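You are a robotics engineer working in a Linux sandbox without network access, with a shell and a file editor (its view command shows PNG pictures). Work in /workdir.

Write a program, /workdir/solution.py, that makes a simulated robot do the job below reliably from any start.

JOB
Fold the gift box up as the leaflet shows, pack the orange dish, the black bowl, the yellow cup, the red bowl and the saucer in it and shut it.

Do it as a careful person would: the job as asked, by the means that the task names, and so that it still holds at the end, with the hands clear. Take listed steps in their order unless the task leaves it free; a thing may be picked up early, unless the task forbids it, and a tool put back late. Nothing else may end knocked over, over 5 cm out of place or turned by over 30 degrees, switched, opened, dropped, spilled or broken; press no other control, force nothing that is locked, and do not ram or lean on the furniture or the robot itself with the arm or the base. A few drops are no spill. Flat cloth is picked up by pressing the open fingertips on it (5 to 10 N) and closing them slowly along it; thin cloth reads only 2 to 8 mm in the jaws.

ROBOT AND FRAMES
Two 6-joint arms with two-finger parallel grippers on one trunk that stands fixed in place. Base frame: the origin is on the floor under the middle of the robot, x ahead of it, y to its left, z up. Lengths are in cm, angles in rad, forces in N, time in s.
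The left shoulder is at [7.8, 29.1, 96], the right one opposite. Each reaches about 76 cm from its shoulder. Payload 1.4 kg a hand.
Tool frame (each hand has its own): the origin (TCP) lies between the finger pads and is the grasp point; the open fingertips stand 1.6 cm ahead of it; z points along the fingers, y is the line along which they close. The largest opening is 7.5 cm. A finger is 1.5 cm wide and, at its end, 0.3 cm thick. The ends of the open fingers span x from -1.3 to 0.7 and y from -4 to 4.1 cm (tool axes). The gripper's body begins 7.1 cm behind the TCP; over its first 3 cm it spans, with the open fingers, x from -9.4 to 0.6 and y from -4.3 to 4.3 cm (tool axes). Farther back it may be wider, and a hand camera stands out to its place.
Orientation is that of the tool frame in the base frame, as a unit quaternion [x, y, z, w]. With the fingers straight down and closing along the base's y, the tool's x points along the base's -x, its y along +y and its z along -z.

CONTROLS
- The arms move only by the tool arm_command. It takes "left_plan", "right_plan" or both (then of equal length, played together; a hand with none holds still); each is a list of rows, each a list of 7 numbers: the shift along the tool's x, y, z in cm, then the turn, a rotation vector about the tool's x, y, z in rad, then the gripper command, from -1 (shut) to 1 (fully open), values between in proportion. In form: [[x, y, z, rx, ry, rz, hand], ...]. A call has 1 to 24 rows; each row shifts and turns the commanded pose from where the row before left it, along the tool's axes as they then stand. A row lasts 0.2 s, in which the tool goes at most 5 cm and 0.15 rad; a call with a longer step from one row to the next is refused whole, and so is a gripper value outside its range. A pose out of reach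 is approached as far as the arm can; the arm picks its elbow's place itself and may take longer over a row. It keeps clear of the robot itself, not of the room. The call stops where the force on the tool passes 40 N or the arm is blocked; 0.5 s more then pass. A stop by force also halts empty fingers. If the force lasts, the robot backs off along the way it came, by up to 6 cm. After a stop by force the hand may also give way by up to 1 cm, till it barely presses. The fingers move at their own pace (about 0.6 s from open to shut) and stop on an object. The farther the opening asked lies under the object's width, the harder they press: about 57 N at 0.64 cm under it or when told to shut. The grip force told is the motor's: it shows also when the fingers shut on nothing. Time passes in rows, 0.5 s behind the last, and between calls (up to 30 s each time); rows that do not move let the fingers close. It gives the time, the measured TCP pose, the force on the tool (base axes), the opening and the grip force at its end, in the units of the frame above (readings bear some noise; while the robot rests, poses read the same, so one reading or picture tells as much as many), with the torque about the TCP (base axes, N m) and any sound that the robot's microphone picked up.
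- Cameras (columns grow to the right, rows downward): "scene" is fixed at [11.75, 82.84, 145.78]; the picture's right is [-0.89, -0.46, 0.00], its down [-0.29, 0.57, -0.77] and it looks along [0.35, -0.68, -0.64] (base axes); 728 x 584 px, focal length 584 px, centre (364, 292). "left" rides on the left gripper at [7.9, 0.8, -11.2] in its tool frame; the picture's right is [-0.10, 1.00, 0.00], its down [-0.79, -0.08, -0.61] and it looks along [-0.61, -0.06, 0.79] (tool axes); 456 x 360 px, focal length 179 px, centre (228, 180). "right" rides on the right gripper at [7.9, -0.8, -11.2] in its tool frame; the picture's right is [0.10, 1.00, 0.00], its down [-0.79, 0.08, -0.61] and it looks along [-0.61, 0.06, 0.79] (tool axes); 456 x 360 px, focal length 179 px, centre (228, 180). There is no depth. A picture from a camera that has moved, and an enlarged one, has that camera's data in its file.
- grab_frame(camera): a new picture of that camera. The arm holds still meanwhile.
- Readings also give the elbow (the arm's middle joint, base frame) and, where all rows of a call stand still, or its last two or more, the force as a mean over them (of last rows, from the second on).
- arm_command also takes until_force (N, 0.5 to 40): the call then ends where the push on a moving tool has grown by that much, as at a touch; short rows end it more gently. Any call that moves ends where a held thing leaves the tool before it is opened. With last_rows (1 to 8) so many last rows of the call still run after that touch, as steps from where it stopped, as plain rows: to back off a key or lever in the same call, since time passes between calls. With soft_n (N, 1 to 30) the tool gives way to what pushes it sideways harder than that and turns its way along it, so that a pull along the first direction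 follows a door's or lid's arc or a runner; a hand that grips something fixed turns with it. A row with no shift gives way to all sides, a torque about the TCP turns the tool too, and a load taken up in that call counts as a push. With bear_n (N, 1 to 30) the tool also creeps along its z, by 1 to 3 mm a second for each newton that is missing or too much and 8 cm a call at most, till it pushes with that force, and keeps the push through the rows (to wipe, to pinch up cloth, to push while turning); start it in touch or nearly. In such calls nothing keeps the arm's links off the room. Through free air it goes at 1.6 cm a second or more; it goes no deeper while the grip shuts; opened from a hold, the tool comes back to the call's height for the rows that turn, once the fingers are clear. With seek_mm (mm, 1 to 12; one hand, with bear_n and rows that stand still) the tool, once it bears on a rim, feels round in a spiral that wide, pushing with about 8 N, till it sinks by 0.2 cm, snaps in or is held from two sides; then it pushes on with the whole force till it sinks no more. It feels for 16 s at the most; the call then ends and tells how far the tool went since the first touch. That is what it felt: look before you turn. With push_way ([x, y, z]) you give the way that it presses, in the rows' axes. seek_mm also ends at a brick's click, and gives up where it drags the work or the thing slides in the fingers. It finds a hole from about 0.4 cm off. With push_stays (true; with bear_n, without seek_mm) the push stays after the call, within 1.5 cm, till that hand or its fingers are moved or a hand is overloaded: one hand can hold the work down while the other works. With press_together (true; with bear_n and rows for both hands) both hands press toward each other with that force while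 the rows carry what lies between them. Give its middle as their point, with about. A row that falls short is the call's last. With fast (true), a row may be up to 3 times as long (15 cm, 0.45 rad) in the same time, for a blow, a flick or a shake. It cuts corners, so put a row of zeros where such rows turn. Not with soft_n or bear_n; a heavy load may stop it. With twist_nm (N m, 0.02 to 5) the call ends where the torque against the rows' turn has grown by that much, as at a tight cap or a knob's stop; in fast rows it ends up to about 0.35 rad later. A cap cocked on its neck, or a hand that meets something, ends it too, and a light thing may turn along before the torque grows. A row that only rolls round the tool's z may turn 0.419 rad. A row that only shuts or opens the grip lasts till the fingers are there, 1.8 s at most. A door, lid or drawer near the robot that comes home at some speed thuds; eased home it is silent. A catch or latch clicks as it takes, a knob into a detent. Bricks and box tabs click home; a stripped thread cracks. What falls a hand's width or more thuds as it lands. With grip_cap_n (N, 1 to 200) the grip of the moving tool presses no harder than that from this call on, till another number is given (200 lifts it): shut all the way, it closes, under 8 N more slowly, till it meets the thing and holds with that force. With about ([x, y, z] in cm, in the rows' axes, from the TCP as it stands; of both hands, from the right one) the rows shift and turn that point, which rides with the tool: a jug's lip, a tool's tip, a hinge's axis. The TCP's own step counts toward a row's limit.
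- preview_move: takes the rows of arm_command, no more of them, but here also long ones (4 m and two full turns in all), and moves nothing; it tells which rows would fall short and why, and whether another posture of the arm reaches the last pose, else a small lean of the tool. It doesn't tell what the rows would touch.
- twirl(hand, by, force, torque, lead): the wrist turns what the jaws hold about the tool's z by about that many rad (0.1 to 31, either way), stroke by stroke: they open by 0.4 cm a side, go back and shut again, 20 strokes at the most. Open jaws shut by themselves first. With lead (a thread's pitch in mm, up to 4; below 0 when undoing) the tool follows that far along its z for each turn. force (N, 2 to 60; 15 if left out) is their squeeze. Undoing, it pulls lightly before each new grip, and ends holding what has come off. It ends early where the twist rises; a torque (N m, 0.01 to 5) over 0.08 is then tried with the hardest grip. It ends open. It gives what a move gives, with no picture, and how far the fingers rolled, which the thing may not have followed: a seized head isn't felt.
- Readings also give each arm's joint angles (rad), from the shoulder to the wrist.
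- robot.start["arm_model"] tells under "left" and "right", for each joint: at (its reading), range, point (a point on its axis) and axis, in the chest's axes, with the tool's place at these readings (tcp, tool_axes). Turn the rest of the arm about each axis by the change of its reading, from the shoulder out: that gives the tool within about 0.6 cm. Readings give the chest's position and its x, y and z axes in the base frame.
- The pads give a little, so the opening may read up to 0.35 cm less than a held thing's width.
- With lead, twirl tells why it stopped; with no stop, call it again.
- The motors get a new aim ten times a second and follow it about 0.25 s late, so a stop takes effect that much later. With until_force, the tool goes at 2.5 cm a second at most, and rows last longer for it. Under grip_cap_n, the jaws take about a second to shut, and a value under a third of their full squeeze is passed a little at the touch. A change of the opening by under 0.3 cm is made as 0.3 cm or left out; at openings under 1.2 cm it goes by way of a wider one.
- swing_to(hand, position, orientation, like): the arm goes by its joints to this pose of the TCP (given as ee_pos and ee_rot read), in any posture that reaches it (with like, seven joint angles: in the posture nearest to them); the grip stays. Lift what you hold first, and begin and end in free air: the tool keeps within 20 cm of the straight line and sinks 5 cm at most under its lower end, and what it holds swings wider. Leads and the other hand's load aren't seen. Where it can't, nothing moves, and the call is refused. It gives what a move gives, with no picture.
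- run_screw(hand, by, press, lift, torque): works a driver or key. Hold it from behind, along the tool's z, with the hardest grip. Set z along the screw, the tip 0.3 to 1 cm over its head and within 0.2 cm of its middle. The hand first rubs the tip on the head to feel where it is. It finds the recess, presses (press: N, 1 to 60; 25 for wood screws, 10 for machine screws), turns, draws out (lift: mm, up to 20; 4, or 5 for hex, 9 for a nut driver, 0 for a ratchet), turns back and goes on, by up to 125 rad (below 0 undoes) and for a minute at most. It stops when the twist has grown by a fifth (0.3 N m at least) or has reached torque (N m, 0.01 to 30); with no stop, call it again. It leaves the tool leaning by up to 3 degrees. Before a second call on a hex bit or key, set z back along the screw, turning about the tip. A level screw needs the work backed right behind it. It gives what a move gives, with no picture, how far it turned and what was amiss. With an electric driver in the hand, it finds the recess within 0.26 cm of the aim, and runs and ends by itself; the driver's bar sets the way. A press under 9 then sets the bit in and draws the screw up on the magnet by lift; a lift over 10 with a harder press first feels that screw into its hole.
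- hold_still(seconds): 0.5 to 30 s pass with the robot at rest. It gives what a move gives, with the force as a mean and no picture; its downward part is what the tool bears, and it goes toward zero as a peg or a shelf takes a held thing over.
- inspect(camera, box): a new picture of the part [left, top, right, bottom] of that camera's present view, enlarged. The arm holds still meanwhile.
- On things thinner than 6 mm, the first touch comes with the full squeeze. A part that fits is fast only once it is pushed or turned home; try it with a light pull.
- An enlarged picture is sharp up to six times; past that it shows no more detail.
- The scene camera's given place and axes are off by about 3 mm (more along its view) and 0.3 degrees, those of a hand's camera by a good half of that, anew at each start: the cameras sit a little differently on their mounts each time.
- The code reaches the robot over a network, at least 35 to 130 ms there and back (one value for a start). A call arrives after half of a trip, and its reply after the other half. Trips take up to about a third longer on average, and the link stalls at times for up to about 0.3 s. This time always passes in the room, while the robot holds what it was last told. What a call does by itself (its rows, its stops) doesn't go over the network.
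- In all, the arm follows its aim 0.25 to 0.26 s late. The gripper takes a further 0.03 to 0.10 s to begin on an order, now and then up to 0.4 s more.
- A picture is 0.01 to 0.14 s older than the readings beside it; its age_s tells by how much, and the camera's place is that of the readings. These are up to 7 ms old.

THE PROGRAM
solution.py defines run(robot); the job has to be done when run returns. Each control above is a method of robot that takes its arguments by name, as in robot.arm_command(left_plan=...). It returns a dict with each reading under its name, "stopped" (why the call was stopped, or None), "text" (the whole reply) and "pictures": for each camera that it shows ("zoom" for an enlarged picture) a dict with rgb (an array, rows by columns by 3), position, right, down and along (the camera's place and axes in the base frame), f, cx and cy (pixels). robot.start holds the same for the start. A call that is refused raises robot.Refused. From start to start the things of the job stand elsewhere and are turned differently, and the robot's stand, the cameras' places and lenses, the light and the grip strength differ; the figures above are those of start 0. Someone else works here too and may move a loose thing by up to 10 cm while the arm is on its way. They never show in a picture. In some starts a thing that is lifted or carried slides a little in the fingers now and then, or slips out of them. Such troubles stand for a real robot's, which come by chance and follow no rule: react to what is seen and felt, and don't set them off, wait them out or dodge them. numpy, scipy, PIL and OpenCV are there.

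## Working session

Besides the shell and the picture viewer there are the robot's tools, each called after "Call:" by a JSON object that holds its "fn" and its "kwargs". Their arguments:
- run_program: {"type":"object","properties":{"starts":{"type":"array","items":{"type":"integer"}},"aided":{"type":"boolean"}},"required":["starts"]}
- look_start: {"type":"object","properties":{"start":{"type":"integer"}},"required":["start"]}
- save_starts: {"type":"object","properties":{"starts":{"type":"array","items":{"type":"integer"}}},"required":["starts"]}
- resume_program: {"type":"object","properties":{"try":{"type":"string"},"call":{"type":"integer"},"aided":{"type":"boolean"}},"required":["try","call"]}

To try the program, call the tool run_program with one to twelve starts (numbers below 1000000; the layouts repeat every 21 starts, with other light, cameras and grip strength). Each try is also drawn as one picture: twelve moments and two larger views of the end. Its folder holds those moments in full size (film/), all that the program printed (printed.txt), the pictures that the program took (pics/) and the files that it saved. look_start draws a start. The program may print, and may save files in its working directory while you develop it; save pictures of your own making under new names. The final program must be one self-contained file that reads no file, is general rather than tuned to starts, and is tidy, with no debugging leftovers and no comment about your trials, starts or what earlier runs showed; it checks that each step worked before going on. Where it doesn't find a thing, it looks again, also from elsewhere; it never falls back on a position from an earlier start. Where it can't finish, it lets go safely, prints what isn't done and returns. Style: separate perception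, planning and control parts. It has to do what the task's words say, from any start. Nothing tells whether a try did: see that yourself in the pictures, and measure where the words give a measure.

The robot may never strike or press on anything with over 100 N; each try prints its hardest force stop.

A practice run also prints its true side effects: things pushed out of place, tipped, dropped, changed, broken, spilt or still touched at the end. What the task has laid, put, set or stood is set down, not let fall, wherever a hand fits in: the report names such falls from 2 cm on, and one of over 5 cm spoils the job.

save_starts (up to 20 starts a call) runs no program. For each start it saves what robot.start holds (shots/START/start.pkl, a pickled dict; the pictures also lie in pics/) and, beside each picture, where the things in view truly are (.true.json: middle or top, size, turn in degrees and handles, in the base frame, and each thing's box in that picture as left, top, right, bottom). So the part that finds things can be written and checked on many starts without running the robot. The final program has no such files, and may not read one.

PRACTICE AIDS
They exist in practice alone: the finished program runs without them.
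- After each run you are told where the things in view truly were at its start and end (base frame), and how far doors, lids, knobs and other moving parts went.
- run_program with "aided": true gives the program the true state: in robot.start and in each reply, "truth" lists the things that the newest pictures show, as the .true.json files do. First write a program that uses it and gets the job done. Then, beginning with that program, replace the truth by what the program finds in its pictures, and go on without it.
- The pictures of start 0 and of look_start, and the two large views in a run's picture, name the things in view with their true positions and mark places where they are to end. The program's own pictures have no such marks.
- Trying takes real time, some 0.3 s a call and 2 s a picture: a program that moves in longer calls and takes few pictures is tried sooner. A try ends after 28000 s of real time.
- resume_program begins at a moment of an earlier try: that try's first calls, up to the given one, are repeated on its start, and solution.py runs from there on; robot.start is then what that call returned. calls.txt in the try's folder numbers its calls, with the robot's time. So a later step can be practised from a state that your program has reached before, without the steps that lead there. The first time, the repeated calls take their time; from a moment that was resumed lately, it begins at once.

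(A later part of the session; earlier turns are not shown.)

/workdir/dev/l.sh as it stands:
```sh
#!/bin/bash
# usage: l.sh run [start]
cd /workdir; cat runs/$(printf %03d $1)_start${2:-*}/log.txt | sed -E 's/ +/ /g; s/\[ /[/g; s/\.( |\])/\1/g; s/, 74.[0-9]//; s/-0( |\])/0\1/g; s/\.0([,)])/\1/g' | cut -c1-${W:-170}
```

Call:
{"fn": "run_program", "kwargs": {"starts": [1,10,11,5], "aided": true}}

```text
start 1: the program ran to its end; ended at 1594 s after 709 calls; force stops 3, the hardest at 40 N; side effects: none; picture: runs/071_start1/film.png
truly, at the start (base frame, cm): gift box middle [46.9, 8.1, 74.1], turned -1.0 degrees; orange dish middle [35.5, -24.7, 74.9], turned -146.0 degrees; gift box inside top [46.9, 8.3, 74.3], turned -1.0 degrees; black bowl middle [45.4, -35.2, 75.0], turned -136.0 degrees; yellow cup middle [57.2, -22.0, 75.1], turned -6.0 degrees; red bowl middle [43.4, 53.2, 75.0], turned -4.0 degrees; saucer middle [29.4, 41.1, 74.8], turned 9.0 degrees; gift box left back ear middle [36.4, 19.5, 74.1], turned to 0.0 degrees (shut 90.0, open 0.0); gift box left side middle [36.2, 8.4, 74.1], turned to -0.0 degrees (shut 90.0, open 0.0); gift box left lid wing middle [37.7, 30.6, 74.1], turned to 0.0 degrees (shut 90.0, open 0.0); gift box back wall middle [47.1, 19.4, 74.1], turned to -0.0 degrees (shut 90.0, open 0.0); gift box left front ear middle [35.9, -2.9, 74.1], turned to -0.0 degrees (shut 90.0, open 0.0); gift box lid middle [47.4, 30.1, 74.1], turned to 0.0 degrees (shut 90.0, open 0.0); gift box front wall middle [46.6, -3.1, 74.1], turned to -0.0 degrees (shut 90.0, open 0.0); gift box wall top middle [46.6, -6.0, 74.1], turned to -0.0 degrees (shut 90.0, open 0.0); gift box right back ear middle [57.8, 19.1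, 74.1], turned to 0.0 degrees (shut 90.0, open 0.0)
truly, at the end (base frame, cm): gift box middle [41.4, -0.3, 74.1], turned 0.0 degrees; orange dish middle [37.7, 4.3, 75.2], turned 166.0 degrees; gift box inside top [41.4, -0.1, 74.3], turned 0.0 degrees; black bowl middle [45.1, -4.4, 75.3], turned -2.0 degrees; yellow cup middle [37.8, -4.2, 75.4], turned 142.0 degrees; red bowl middle [45.6, 4.8, 75.3], turned -146.0 degrees; saucer middle [41.4, 0.4, 75.1], turned -82.0 degrees; gift box left front ear middle [36.2, -8.7, 76.7], turned to 89.6 degrees (shut 90.0, open 0.0); gift box wall top middle [41.4, -8.6, 79.3], turned to 81.6 degrees (shut 90.0, open 0.0); gift box front wall middle [41.4, -9.0, 76.7], turned to 89.5 degrees (shut 90.0, open 0.0); gift box inner wall middle [41.4, -8.3, 76.8], turned to 97.5 degrees (shut 90.0, open 0.0); gift box lid flap middle [41.4, -7.8, 76.9], turned to 86.7 degrees (shut 90.0, open 0.0); gift box left back ear middle [36.0, 8.0, 76.7], turned to 89.4 degrees (shut 90.0, open 0.0); gift box back wall middle [41.3, 8.5, 76.7], turned to 87.6 degrees (shut 90.0, open 0.0)
truly, parts that move: gift box left back ear turns from 90 (shut) to 0 (open) degrees: 0 at the start, -7.7 to 148 on the way, 89.4 at the end; gift box left side turns from 90 (shut) to 0 (open) degrees: -0 at the start, -0 to 138.3 on the way, 89.6 at the end; gift box left lid wing turns from 90 (shut) to 0 (open) degrees: 0 at the start, 0 to 162.5 on the way, 94.9 at the end; gift box back wall turns from 90 (shut) to 0 (open) degrees: -0 at the start, -1.4 to 87.6 on the way, 87.6 at the end; gift box left front ear turns from 90 (shut) to 0 (open) degrees: -0 at the start, -7.7 to 148.6 on the way, 89.6 at the end; gift box lid turns from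 90 (shut) to 0 (open) degrees: 0 at the start, -0.9 to 93.3 on the way, 93.1 at the end; gift box front wall turns from 90 (shut) to 0 (open) degrees: -0 at the start, -0.9 to 91.7 on the way, 89.5 at the end; gift box wall top turns from 90 (shut) to 0 (open) degrees: -0 at the start, -1.5 to 89.7 on the way, 81.6 at the end

start 10: the program ran to its end; ended at 1618 s after 683 calls; force stops 2, the hardest at 40 N; side effects: none; picture: runs/071_start10/film.png
truly, at the start (base frame, cm): gift box middle [40.1, -16.2, 74.1], turned 5.0 degrees; orange dish middle [41.8, -42.2, 74.9], turned -41.0 degrees; gift box inside top [40.1, -16.0, 74.3], turned 5.0 degrees; black bowl middle [30.1, -39.9, 75.0], turned -173.0 degrees; yellow cup middle [54.6, -53.0, 75.1], turned 9.0 degrees; red bowl middle [59.4, 13.5, 75.0], turned -95.0 degrees; saucer middle [48.7, 35.3, 74.8], turned -85.0 degrees; gift box lid flap middle [37.4, 15.9, 74.1], turned to 0.0 degrees (shut 90.0, open 0.0); gift box left front ear middle [30.4, -28.3, 74.1], turned to -0.0 degrees (shut 90.0, open 0.0); gift box left lid wing middle [28.6, 5.2, 74.1], turned to 0.0 degrees (shut 90.0, open 0.0); gift box lid middle [38.3, 5.7, 74.1], turned to 0.0 degrees (shut 90.0, open 0.0); gift box inner wall middle [41.5, -33.1, 74.1], turned to -0.0 degrees (shut 90.0, open 0.0); gift box right lid wing middle [47.9, 6.8, 74.1], turned to 0.0 degrees (shut 90.0, open 0.0); gift box wall top middle [41.3, -30.3, 74.1], turned to -0.0 degrees (shut 90.0, open 0.0); gift box front wall middle [41.0, -27.4, 74.1], turned to -0.0 degrees (shut 90.0, open 0.0)
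truly, at the end (base frame, cm): gift box middle [41.5, 0.2, 74.1], turned 4.0 degrees; orange dish middle [41.8, -42.2, 74.9], turned -41.0 degrees; gift box inside top [41.5, 0.3, 74.3], turned 4.0 degrees; black bowl middle [30.1, -39.9, 75.0], turned -173.0 degrees; yellow cup middle [54.6, -53.0, 75.1], turned 9.0 degrees; red bowl middle [59.4, 13.5, 75.0], turned -95.0 degrees; saucer middle [64.4, 45.6, 74.8], turned -84.0 degrees; gift box left side middle [33.1, -0.4, 76.7], turned to 84.3 degrees (shut 90.0, open 0.0); gift box left back ear middle [35.4, 8.4, 77.0], turned to 83.7 degrees (shut 90.0, open 0.0); gift box right back ear middle [46.5, 9.1, 77.0], turned to 84.1 degrees (shut 90.0, open 0.0); gift box right side middle [49.9, 0.7, 76.7], turned to 84.7 degrees (shut 90.0, open 0.0); gift box inner wall middle [42.2, -9.4, 79.8], turned to 72.5 degrees (shut 90.0, open 0.0); gift box lid middle [40.1, 22.1, 74.2], turned to -0.1 degrees (shut 90.0, open 0.0); gift box lid flap middle [39.5, 32.3, 74.2], turned to 0.7 degrees (shut 90.0, open 0.0); gift box left front ear middle [36.6, -8.7, 77.0], turned to 85.1 degrees (shut 90.0, open 0.0); gift box back wall middle [40.8, 11.4, 74.2], turned to 0.1 degrees (shut 90.0, open 0.0)
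truly, parts that move: gift box lid flap turns from 90 (shut) to 0 (open) degrees: 0 at the start, 0 to 0.7 on the way, 0.7 at the end; gift box left front ear turns from 90 (shut) to 0 (open) degrees: -0 at the start, -11.6 to 147.3 on the way, 85.1 at the end; gift box left lid wing turns from 90 (shut) to 0 (open) degrees: 0 at the start, 0 to 0.5 on the way, 0.5 at the end; gift box lid turns from 90 (shut) to 0 (open) degrees: 0 at the start, -0.5 to 11.8 on the way, -0.1 at the end; gift box inner wall turns from 90 (shut) to 0 (open) degrees: -0 at the start, -0 to 121.9 on the way, 72.5 at the end; gift box right lid wing turns from 90 (shut) to 0 (open) degrees: 0 at the start, 0 to 0.5 on the way, 0.4 at the end; gift box wall top turns from 90 (shut) to 0 (open) degrees: -0 at the start, -0.5 to 59.5 on the way, 33.3 at the end; gift box front wall turns from 90 (shut) to 0 (open) degrees: -0 at the start, -0.6 to 90.6 on the way, 51.9 at the end

start 11: the program ran to its end; ended at 1633 s after 692 calls; force stops 0; side effects: none; picture: runs/071_start11/film.png
truly, at the start (base frame, cm): gift box middle [51.8, -9.2, 74.1], turned 19.0 degrees; orange dish middle [48.4, -34.7, 74.9], turned 5.0 degrees; gift box inside top [51.7, -9.0, 74.3], turned 19.0 degrees; black bowl middle [72.3, -36.2, 75.0], turned 138.0 degrees; yellow cup middle [60.5, -34.8, 75.1], turned 158.0 degrees; red bowl middle [57.8, 27.0, 75.0], turned 52.0 degrees; saucer middle [75.0, 30.9, 74.8], turned 150.0 degrees; gift box lid flap middle [41.5, 21.3, 74.1], turned to 0.0 degrees (shut 90.0, open 0.0); gift box left lid wing middle [35.5, 8.8, 74.1], turned to 0.0 degrees (shut 90.0, open 0.0); gift box lid middle [44.8, 11.6, 74.1], turned to 0.0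 degrees (shut 90.0, open 0.0); gift box left front ear middle [45.3, -23.2, 74.1], turned to -0.0 degrees (shut 90.0, open 0.0); gift box right lid wing middle [53.9, 15.0, 74.1], turned to 0.0 degrees (shut 90.0, open 0.0)
truly, at the end (base frame, cm): gift box middle [53.4, -1.3, 74.2], turned 16.0 degrees; orange dish middle [48.4, -34.7, 74.9], turned 5.0 degrees; gift box inside top [53.4, -1.1, 74.3], turned 16.0 degrees; black bowl middle [72.3, -36.2, 75.0], turned 138.0 degrees; yellow cup middle [60.5, -34.8, 75.1], turned 158.0 degrees; red bowl middle [43.4, 50.1, 75.0], turned -134.0 degrees; saucer middle [75.0, 30.9, 74.8], turned 150.0 degrees; gift box left front ear middle [50.4, -11.0, 77.0], turned to 85.7 degrees (shut 90.0, open 0.0); gift box inner wall middle [56.0, -10.2, 79.6], turned to 72.3 degrees (shut 90.0, open 0.0); gift box left side middle [45.3, -3.6, 76.7], turned to 83.0 degrees (shut 90.0, open 0.0); gift box wall top middle [56.7, -12.6, 78.5], turned to 39.2 degrees (shut 90.0, open 0.0); gift box front wall middle [56.2, -11.1, 76.2], turned to 52.2 degrees (shut 90.0, open 0.0); gift box left back ear middle [45.6, 5.4, 77.0], turned to 84.6 degrees (shut 90.0, open 0.0); gift box right side middle [61.5, 1.1, 76.7], turned to 83.9 degrees (shut 90.0, open 0.0); gift box right back ear middle [56.4, 8.6, 77.0], turned to 83.5 degrees (shut 90.0, open 0.0); gift box back wall middle [50.3, 9.5, 74.2], turned to -0.0 degrees (shut 90.0, open 0.0)
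truly, parts that move: gift box lid flap turns from 90 (shut) to 0 (open) degrees: 0 at the start, 0 to 1.4 on the way, 0.9 at the end; gift box left lid wing turns from 90 (shut) to 0 (open) degrees: 0 at the start, 0 to 0.5 on the way, 0.5 at the end; gift box lid turns from 90 (shut) to 0 (open) degrees: 0 at the start, -0.2 to 21.2 on the way, 9.9 at the end; gift box left front ear turns from 90 (shut) to 0 (open) degrees: -0 at the start, -9.5 to 148.1 on the way, 85.7 at the end; gift box right lid wing turns from 90 (shut) to 0 (open) degrees: 0 at the start, 0 to 0.6 on the way, 0.5 at the end; gift box inner wall turns from 90 (shut) to 0 (open) degrees: -0 at the start, -0 to 122.8 on the way, 72.3 at the end; gift box wall top turns from 90 (shut) to 0 (open) degrees: -0 at the start, -1.2 to 71.6 on the way, 39.2 at the end; gift box front wall turns from 90 (shut) to 0 (open) degrees: -0 at the start, -0.5 to 91.3 on the way, 52.2 at the end

start 5: the program ran to its end; ended at 1481 s after 737 calls; force stops 3, the hardest at 40 N; side effects: none; picture: runs/071_start5/film.png
truly, at the start (base frame, cm): gift box middle [29.5, -4.0, 74.1], turned 22.0 degrees; orange dish middle [48.4, -44.5, 74.9], turned 110.0 degrees; gift box inside top [29.4, -3.9, 74.3], turned 22.0 degrees; black bowl middle [39.1, -26.2, 75.0], turned 80.0 degrees; yellow cup middle [58.6, -30.3, 75.1], turned 22.0 degrees; red bowl middle [28.2, 33.3, 75.0], turned 31.0 degrees; saucer middle [47.9, 40.2, 74.8], turned 143.0 degrees; gift box right back ear middle [35.2, 10.4, 74.1], turned to 0.0 degrees (shut 90.0, open 0.0); gift box inner wall middle [35.9, -19.7, 74.1], turned to -0.0 degrees (shut 90.0, open 0.0); gift box wall top middle [34.9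, -17.1, 74.1], turned to -0.0 degrees (shut 90.0, open 0.0); gift box back wall middle [25.2, 6.4, 74.1], turned to -0.0 degrees (shut 90.0, open 0.0); gift box right lid wing middle [30.0, 20.2, 74.1], turned to 0.0 degrees (shut 90.0, open 0.0); gift box front wall middle [33.8, -14.4, 74.1], turned to -0.0 degrees (shut 90.0, open 0.0); gift box lid middle [21.2, 16.3, 74.1], turned to -0.0 degrees (shut 90.0, open 0.0); gift box right side middle [39.4, 0.0, 74.1], turned to -0.0 degrees (shut 90.0, open 0.0); gift box left front ear middle [23.9, -18.5, 74.1], turned to -0.0 degrees (shut 90.0, open 0.0)
truly, at the end (base frame, cm): gift box middle [34.5, 3.3, 74.2], turned -9.0 degrees; orange dish middle [48.4, -44.5, 74.9], turned 110.0 degrees; gift box inside top [34.5, 3.5, 74.3], turned -9.0 degrees; black bowl middle [39.1, -26.2, 75.0], turned 80.0 degrees; yellow cup middle [58.6, -30.3, 75.1], turned 22.0 degrees; red bowl middle [52.6, 55.5, 75.0], turned -14.0 degrees; saucer middle [62.5, 55.2, 74.8], turned 144.0 degrees; gift box wall top middle [33.1, -5.0, 79.3], turned to 84.5 degrees (shut 90.0, open 0.0); gift box inner wall middle [33.1, -4.6, 76.8], turned to 94.6 degrees (shut 90.0, open 0.0); gift box front wall middle [33.0, -5.3, 76.7], turned to 89.5 degrees (shut 90.0, open 0.0); gift box right front ear middle [38.3, -5.8, 76.8], turned to 89.6 degrees (shut 90.0, open 0.0); gift box right side middle [42.5, 1.9, 76.7], turned to 89.0 degrees (shut 90.0, open 0.0); gift box left side middle [26.4, 4.6, 76.7], turned to 89.0 degrees (shut 90.0, open 0.0); gift box right back ear middle [41.1, 10.9, 76.7], turned to 84.2 degrees (shut 90.0, open 0.0); gift box left back ear middle [30.6, 12.7, 76.7], turned to 83.9 degrees (shut 90.0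, open 0.0); gift box back wall middle [36.3, 14.4, 74.2], turned to -0.0 degrees (shut 90.0, open 0.0)
truly, parts that move: gift box right back ear turns from 90 (shut) to 0 (open) degrees: 0 at the start, -17.9 to 148 on the way, 84.2 at the end; gift box inner wall turns from 90 (shut) to 0 (open) degrees: -0 at the start, -2 to 109 on the way, 94.6 at the end; gift box wall top turns from 90 (shut) to 0 (open) degrees: -0 at the start, -0 to 99.5 on the way, 84.5 at the end; gift box back wall turns from 90 (shut) to 0 (open) degrees: -0 at the start, -4.1 to 0.3 on the way, -0 at the end; gift box right lid wing turns from 90 (shut) to 0 (open) degrees: 0 at the start, 0 to 1.7 on the way, 1.7 at the end; gift box front wall turns from 90 (shut) to 0 (open) degrees: -0 at the start, -1 to 92.1 on the way, 89.5 at the end; gift box lid turns from 90 (shut) to 0 (open) degrees: -0 at the start, -0.7 to 3.9 on the way, 0 at the end; gift box right side turns from 90 (shut) to 0 (open) degrees: -0 at the start, -0 to 144.3 on the way, 89 at the end
```

```bash
cd /workdir; for s in 1 10; do dev/l.sh 71 $s | cut -c1-130; done
```

```text
begin 47,8,-1(e0.3) ['orange dish', 'black bowl', 'yellow cup', 'red bowl', 'saucer']
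0 Prise ns l(5.8,1,0,0.6) 56s 47,8,-2(e0.3) ns 13±3/11 
13 Bend ns l(0,1,0.2) 23s 47,8,-1(e0.4) ns 58/58 
23 Drag box r(2.1) 25s 39,1,-10(e0.6) want [38 0 -10] yaw/-10.0 
36 Prise iw r(0,1,0.2,0.8) 26s 39,1,-10(e0.6) iw -1/0 
50 Prise iw r(-1.5,1,0.2,0.8) 22s 39,1,-10(e0.6) iw -0/0 
65 Prise iw r(1.5,1,0.2,0.8) 27s 39,1,-10(e0.7) iw 11/14 
 88 STOP row 15 (left hand): the arm was blocked (hand on so
 l dev [-7.5 4.1 -7.2] 11.2 0.35 W2 15 15
78 Prise fs l(-5.8,1,0,0.8) 26s 39,1,-10(e0.4) fs -0/16 
90 Drag box r(2.1) 26s 39,-0,-3(e0.4) want [38 0 0] yaw/-3.0 
104 Bend fs r(5.8,1,0) 28s 38,-1,-3(e0.6) fs 63/64 
114 Flatten fs r(0,1,0,0.5) 22s 36,-0,-4(e0.4) fs 76/79 
122 Drag box r(2.1) 33s 41,0,0(e0.6) want [41 0 0] yaw/0.0 
137 Flatten fs l(0,-1,0,0.5) 30s 39,0,-2(e0.1) fs 81/82 
148 Flatten ns r(0,-1,-0.2,0.5) 31s 40,0,-2(e0.4) ns 73/76 
158 Flatten fs r(0,1,0,0.6) 24s 38,0,-4(e0.3) fs 81/83 
166 Flatten ns r(0,-1,-0.3,0.5) 24s 38,-0,-4(e0.5) ns 79/82 
176 Flatten ns l(0,1,0.3,0.5) 30s 38,0,-3(e0.5) ns 79/82 
187 Swing nfe r(0.7,1,1.6) 39s 38,0,-3(e0.5) nfe 88/86 
205 Swing ffe r(-0.7,1,-1.2) 29s 38,0,-3(e0.5) ffe 92/85 
217 Swing nbe l(-0.7,-1,-1.6) 42s 38,0,-3(e0.5) nbe 87/86 
234 Swing fbe l(0.7,-1,1.2) 40s 38,0,-4(e0.4) fbe 88/87 
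251 Raise iw r(-1.5,1,0) 30s 38,0,-4(e0.5) fw 47/46 wt 5±5/1 iw 22±5/24 
264 Break iw r(0,1,0.3) 33s 38,0,-3(e0.6) fw 44/46 wt 49±5/47 iw 24±6/18 
277 Tuck iw r(0,1,0) 42s 39,0,-2(e0.2) fw 89/90 wt 76±3/73 iw 103±3/106 nofit[292]
 299 TXT heard: click, click
292 Seat iw r(0,-1,0) 20s 38,0,-3(e0.4) fw 90/89 wt 90/90 iw 90/90 nofit[295]
301 Prise nw l(-0.4,-1,0,0.8) 25s 38,0,-3(e0.4) nw 1±3/0 
312 Prise nw l(1.4,-1,0,0.8) 17s 38,0,-4(e0.4) nw 0±3/0 
322 Prise nw l(1.4,1,0,0.8) 29s 38,0,-4(e0.5) nw 1±3/0 
335 Slide box r(3.1) 19s 41,-4,-0(e0.6) want [41 -4 0] yaw/0.0 
344 Prise nw l(3.2,-1,0,0.8) 25s 41,-4,0(e0.4) nw 1±2/0 
 366 STOP row 5 (left hand): the force on the tool passed its
 l dev [-0.5 -1.7 -1.8] 2.5 0.10 W1 5 8
357 Prise nw l(3.2,1,0,0.8) 21s 41,-4,0(e0.5) nw 1/1 
371 Slide box r(3.1) 20s 44,-4,10(e0.6) want [44 -4 10] yaw/10.0 
 389 STOP row 5 (left hand): the force on the tool passed its
 l dev [-0.8 -0.5 -2.2] 2.4 0.04 W1 5 8
380 Prise nw l(-0.4,1,0,0.8) 17s 44,-4,10(e0.4) nw 1/1 
396 Prise nw l(-0.4,1,0.2,0.8) 29s 44,-4,10(e0.5) nw 17±3/17 
409 Bend nw l(-0.4,1,0) 22s 45,-4,10(e0.4) nw 63/64 
419 Flatten nw l(-0.4,1,0.3,0.5) 22s 45,-4,10(e0.5) nw 92/96 
428 Prise Fw l(-1.4,-1,0,0.8) 23s 45,-4,11(e0.4) Fw 0/0 
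 453 STOP row 5 (left hand): the force on the tool passed its
 l dev [-4.4 -0.1 -6.6] 8.0 0.18 W3 5 8
442 Prise Fw l(0.4,-1,0,0.8) 15s 45,-4,11(e0.5) Fw -0/1 
458 Slide box r(3.1) 19s 41,-4,-0(e0.5) want [41 -4 0] yaw/0.0 
468 Prise Fw l(0.4,1,0,0.8) 35s 41,-4,1(e0.2) Fw 17±3/20 
482 Bend Fw l(0.4,1,0) 23s 41,-4,3(e0.2) Fw 64/64 
492 Flatten Fw l(0.4,-1,0,0.5) 28s 41,-4,3(e0.4) Fw 94/98 
502 Prise flap l(-3.5,-1,-0.2,0.8) 30s 41,-4,3(e0.2) flap 16±2/17 
515 Bend flap l(0,-1,0) 23s 40,-5,2(e0.4) flap 64/64 
525 Flatten flap l(0,-1,-0.3,0.6) 23s 40,-5,3(e0.3) flap 74/78 
534 Lift bw l(0,-1,-0.3) 37s 40,-5,3(e0.1) bw 13 lid 2/-1 
548 Push lid l(0,-1,0,-0.8) 34s 40,-5,3(e0.4) bw 39 lid -3/0 
562 Pack od r(5.5,0) 36s 40,-5,3(e0.4) at [-3.8 4.7 0.3] want [-3.7 4.9] true [-3.4 4.9 1.2] tilt 0 
581 Pack bb r(2.4,0) 33s 40,-5,3(e0.4) at [4 -4.3 0.3] want [3.7 -3.8] true [4 -3.9 1.3] tilt 0 nofit[593]
600 Pack yc r(0.8,0) 47s 40,-5,3(e0.4) at [-3.5 -3.8 0.3] want [-3.6 -3.7] true [-3.3 -3.6 1.4] tilt 0 
622 Pack rb l(3.9,0) 38s 40,-5,3(e0.4) at [4.3 5.2 0.3] want [3.8 5 ] true [4.5 5.2 1.3] tilt 0 
 ! pack the saucer: the saucer isn't where it was
643 Pack saucer l(4.7,0.2) 15s 40,-5,3(e0.4) at [-6.8 52.3 0 ] want [0.2 0.5] true [-6.3 56.2 0.8] tilt 0 
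 ! pack the saucer: the saucer isn't where it was
647 Pack saucer l(0,0.2) 6s 40,-5,3(e0.4) at [-6.4 55.8 0 ] want [0.2 0.5] true [-6.3 56.2 0.8] tilt 0 
650 Slide box r(3.1) 17s 41,-0,-0(e0.5) want [41 0 0] yaw/0.0 
660 Pack saucer l(4.7,0) 36s 41,-0,-0(e0.4) at [0.1 0.8 0.3] want [0.2 0.5] true [0.4 0.9 1.1] tilt 0 
680 Shut lid l(0,-1,0,-0.8) 67s 41,-0,1(e0.4) bw 91 lid 88/93 flap 76/87 nofit[688]
end 709 t1594 wall 1349
begin 40,-16,5(e0.2) ['orange dish', 'black bowl', 'yellow cup', 'red bowl', 'saucer']
0 Prise ns r(0,1,0,0.8) 60s 40,-16,5(e0.4) ns 19±3/18 
13 Bend ns r(0,-1,0) 33s 41,-16,5(e0.3) ns 43/40 
26 Drag box r(2.1) 28s 38,-4,1(e0.5) want [38 -4 0] yaw/1.0 
40 Bend ns l(5.8,1,0) 24s 38,-4,1(e0.4) ns 63/63 
50 Prise iw r(0,1,0,0.8) 32s 38,-5,1(e0.4) iw 14/17 
62 Prise fs r(5.8,1,0,0.8) 27s 38,-5,0(e0.3) fs 12±3/22 
74 Prise fs r(0,1,0.2,0.8) 28s 38,-5,1(e0.2) fs 38/38 
87 Bend fs r(5.8,1,0) 20s 37,-5,-0(e0.3) fs 63/63 
95 Flatten fs r(0,1,0,0.5) 22s 35,-4,-1(e0.1) fs 76/79 
103 Drag box r(2.1) 28s 38,-4,0(e0.4) want [38 -4 0] yaw/0.0 
117 Flatten fs l(0,-1,0,0.6) 29s 36,-4,-1(e0.2) fs 81/84 
128 Drag box r(2.1) 22s 40,-4,0(e0.5) want [41 -4 0] yaw/0.0 
 148 STOP row 4 (left hand): the force on the tool passed its
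 l dev [-3.5 3.9 -3.9] 6.5 0.21 W1 4 6
141 Flatten ns l(0,1,0.3,0.5) 12s 40,-4,1(e0.5) ns 62/62 
150 Flatten ns r(0,-1,-0.3,0.5) 30s 41,-4,1(e0.4) ns 76/78 
161 Flatten ns l(0,1,0.5,0.5) 28s 42,-4,2(e0.3) ns 78/81 
171 Drag box r(2.1) 25s 38,-8,-1(e0.4) want [38 -8 0] yaw/-1.0 
185 Flatten ns r(0,-1,-0.2,0.5) 33s 39,-8,-0(e0.4) ns 81/84 
196 Swing nfe r(0.7,1,1.6) 50s 38,-8,-0(e0.3) nfe 86/85 
217 Swing ffe r(-0.7,1,-1.2) 33s 39,-8,-0(e0.4) ffe 93/86 
230 Swing nbe l(-0.7,-1,-1.4) 34s 39,-8,0(e0.2) nbe 85/86 
246 Park saucer l(0,0.7) 36s 39,-8,0(e0.2) at [25.3 53.4 0 ] want [26.4 53.5] true [25.8 53.1 0.8] tilt 0 
266 Drag box r(5.2) 33s 38,5,-5(e0.7) ffe 92/85 want [38 8 -10] yaw/-5.0 
280 Swing fbe l(0.7,-1,1.4) 34s 39,5,-6(e0.5) ffe 92/85 fbe 86/85 
294 Raise iw r(1.5,1,0) 30s 39,5,-6(e0.3) fw 45/44 wt 3±5/1 iw 21±5/23 
 ! break the inner wall: the left hand's goal is out of reach
308 Break iw l(1.5,1,0.3) 6s 39,5,-6(e0.3) fw 45/44 wt 3±5/1 iw 21±5 
325 Drag box r(5.2) 25s 43,-3,7(e0.2) want [44 -4 10] yaw/7.0 
338 Break iw r(1.5,1,0.2) 35s 43,-3,7(e0.3) fw 43/44 wt 37±5/27 iw 12±5/24 
352 Tuck iw r(0,1,0) 43s 43,-3,7(e0.2) fw 50/52 wt 53±5/31 iw 45±6/72 
369 Tuck iw r(-1.5,1,0) 41s 43,-3,7(e0.1) fw 89/52 wt 76±3/33 iw 103±3/72 nofit[387]
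387 Seat iw r(0,-1,0) 19s 42,-2,7(e0.4) fw 52/52 wt 49±5/33 iw 43±6/72 fs 76/85 nofit[390, 396]
396 Drag box r(3.1) 30s 39,-4,4(e0.5) fs 76/84 want [38 -4 0] yaw/4.0 nofit[403]
411 Tuck iw r(1.5,1,0) 46s 39,-4,4(e0.3) fw 49/52 wt 56±6/32 iw 47±6/72 
428 Tuck iw r(0,1,-0.2) 39s 39,-4,4(e0.2) fw 50/52 wt 56±5/33 iw 46±6/72 
444 Drag box r(3.1) 27s 43,-4,8(e0.3) fs 76/84 want [44 -4 10] yaw/8.0 
458 Tuck iw r(0,1,0.2) 48s 43,-4,8(e0.2) fw 50/52 wt 55±5/32 iw 49±6/72 
476 Tuck iw r(-1.5,1,0.2) 41s 43,-4,8(e0.4) fw 50/52 wt 55±6/33 iw 48±6/72 nofit[482]
495 Tuck iw r(1.5,1,-0.2) 42s 43,-5,8(e0.2) fw 50/52 wt 57±5/33 iw 47±6/73 
513 Drag box r(3.1) 22s 41,-0,4(e0.5) fs 77/84 want [41 0 0] yaw/4.0 
527 Tuck iw r(1.5,1,0.2) 46s 41,-0,4(e0.2) fw 50/52 wt 55±5/33 iw 50±6/73 
545 Tuck iw r(-1.5,1,-0.2) 40s 41,-0,4(e0.3) fw 51/52 wt 53±6/33 iw 46±6/73 
561 Drag box r(3.1) 26s 43,-4,8(e0.2) fs 77/85 want [44 -4 10] yaw/8.0 
574 Tuck iw r(0,1,0.3) 48s 43,-4,8(e0.1) fw 51/52 wt 54±5/33 iw 48±6/73 
591 Tuck iw r(-1.5,1,0.3) 44s 43,-4,8(e0.1) fw 52/52 wt 53±6/33 iw 47±6/73 
607 Tuck iw r(1.5,1,0.3) 44s 44,-4,9(e0.2) fw 50/52 wt 54±5/33 iw 51±5/73 
625 Drag box r(3.1) 25s 41,-0,4(e0.4) fs 77/84 want [41 0 0] yaw/4.0 
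638 Tuck iw r(0,1,0) 47s 41,-1,3(e0.2) fw 50/52 wt 55±6/32 iw 47±6/73 
655 Tuck iw r(-1.5,1,0) 39s 41,0,4(e0.1) fw 50/52 wt 56±5/33 iw 49±6/73 
 680 STOP row 5 (right hand): the force on the tool passed it
 r dev [-1 -1 -3.4] 3.7 0.06 W2 5 5
671 Drag box r(3.1) 20s 41,0,4(e0.2) fs 77/85 want [44 -4 10] yaw/4.0 
683 Tuck iw r(1.5,1,0) 0s 41,1,4(e0.4) fw 51 wt 56±4 iw 46±5/72 fs 77/85 
 def main(job): job.work()
 ~~~~~~~~^^
 File "solution.py", line 3060, in work
 if not self.step():
 ~~~~~~~~~^^
 File "solution.py", line 3050, in step
 self.carry_out(task)
 ~~~~~~~~~~~~~~^^^^^^
 File "solution.py", line 3187, in carry_out
 try: _carry_out(self,task)
 ~~~~~~~~~~^^^^^^^^^^^
 File "solution.py", line 3022, in carry_out
 raise Failed(f"no attempt to {task} has worked")
sol.Failed: no attempt to tuck the inner wall has worked

end 683 t1618 wall 1527
```

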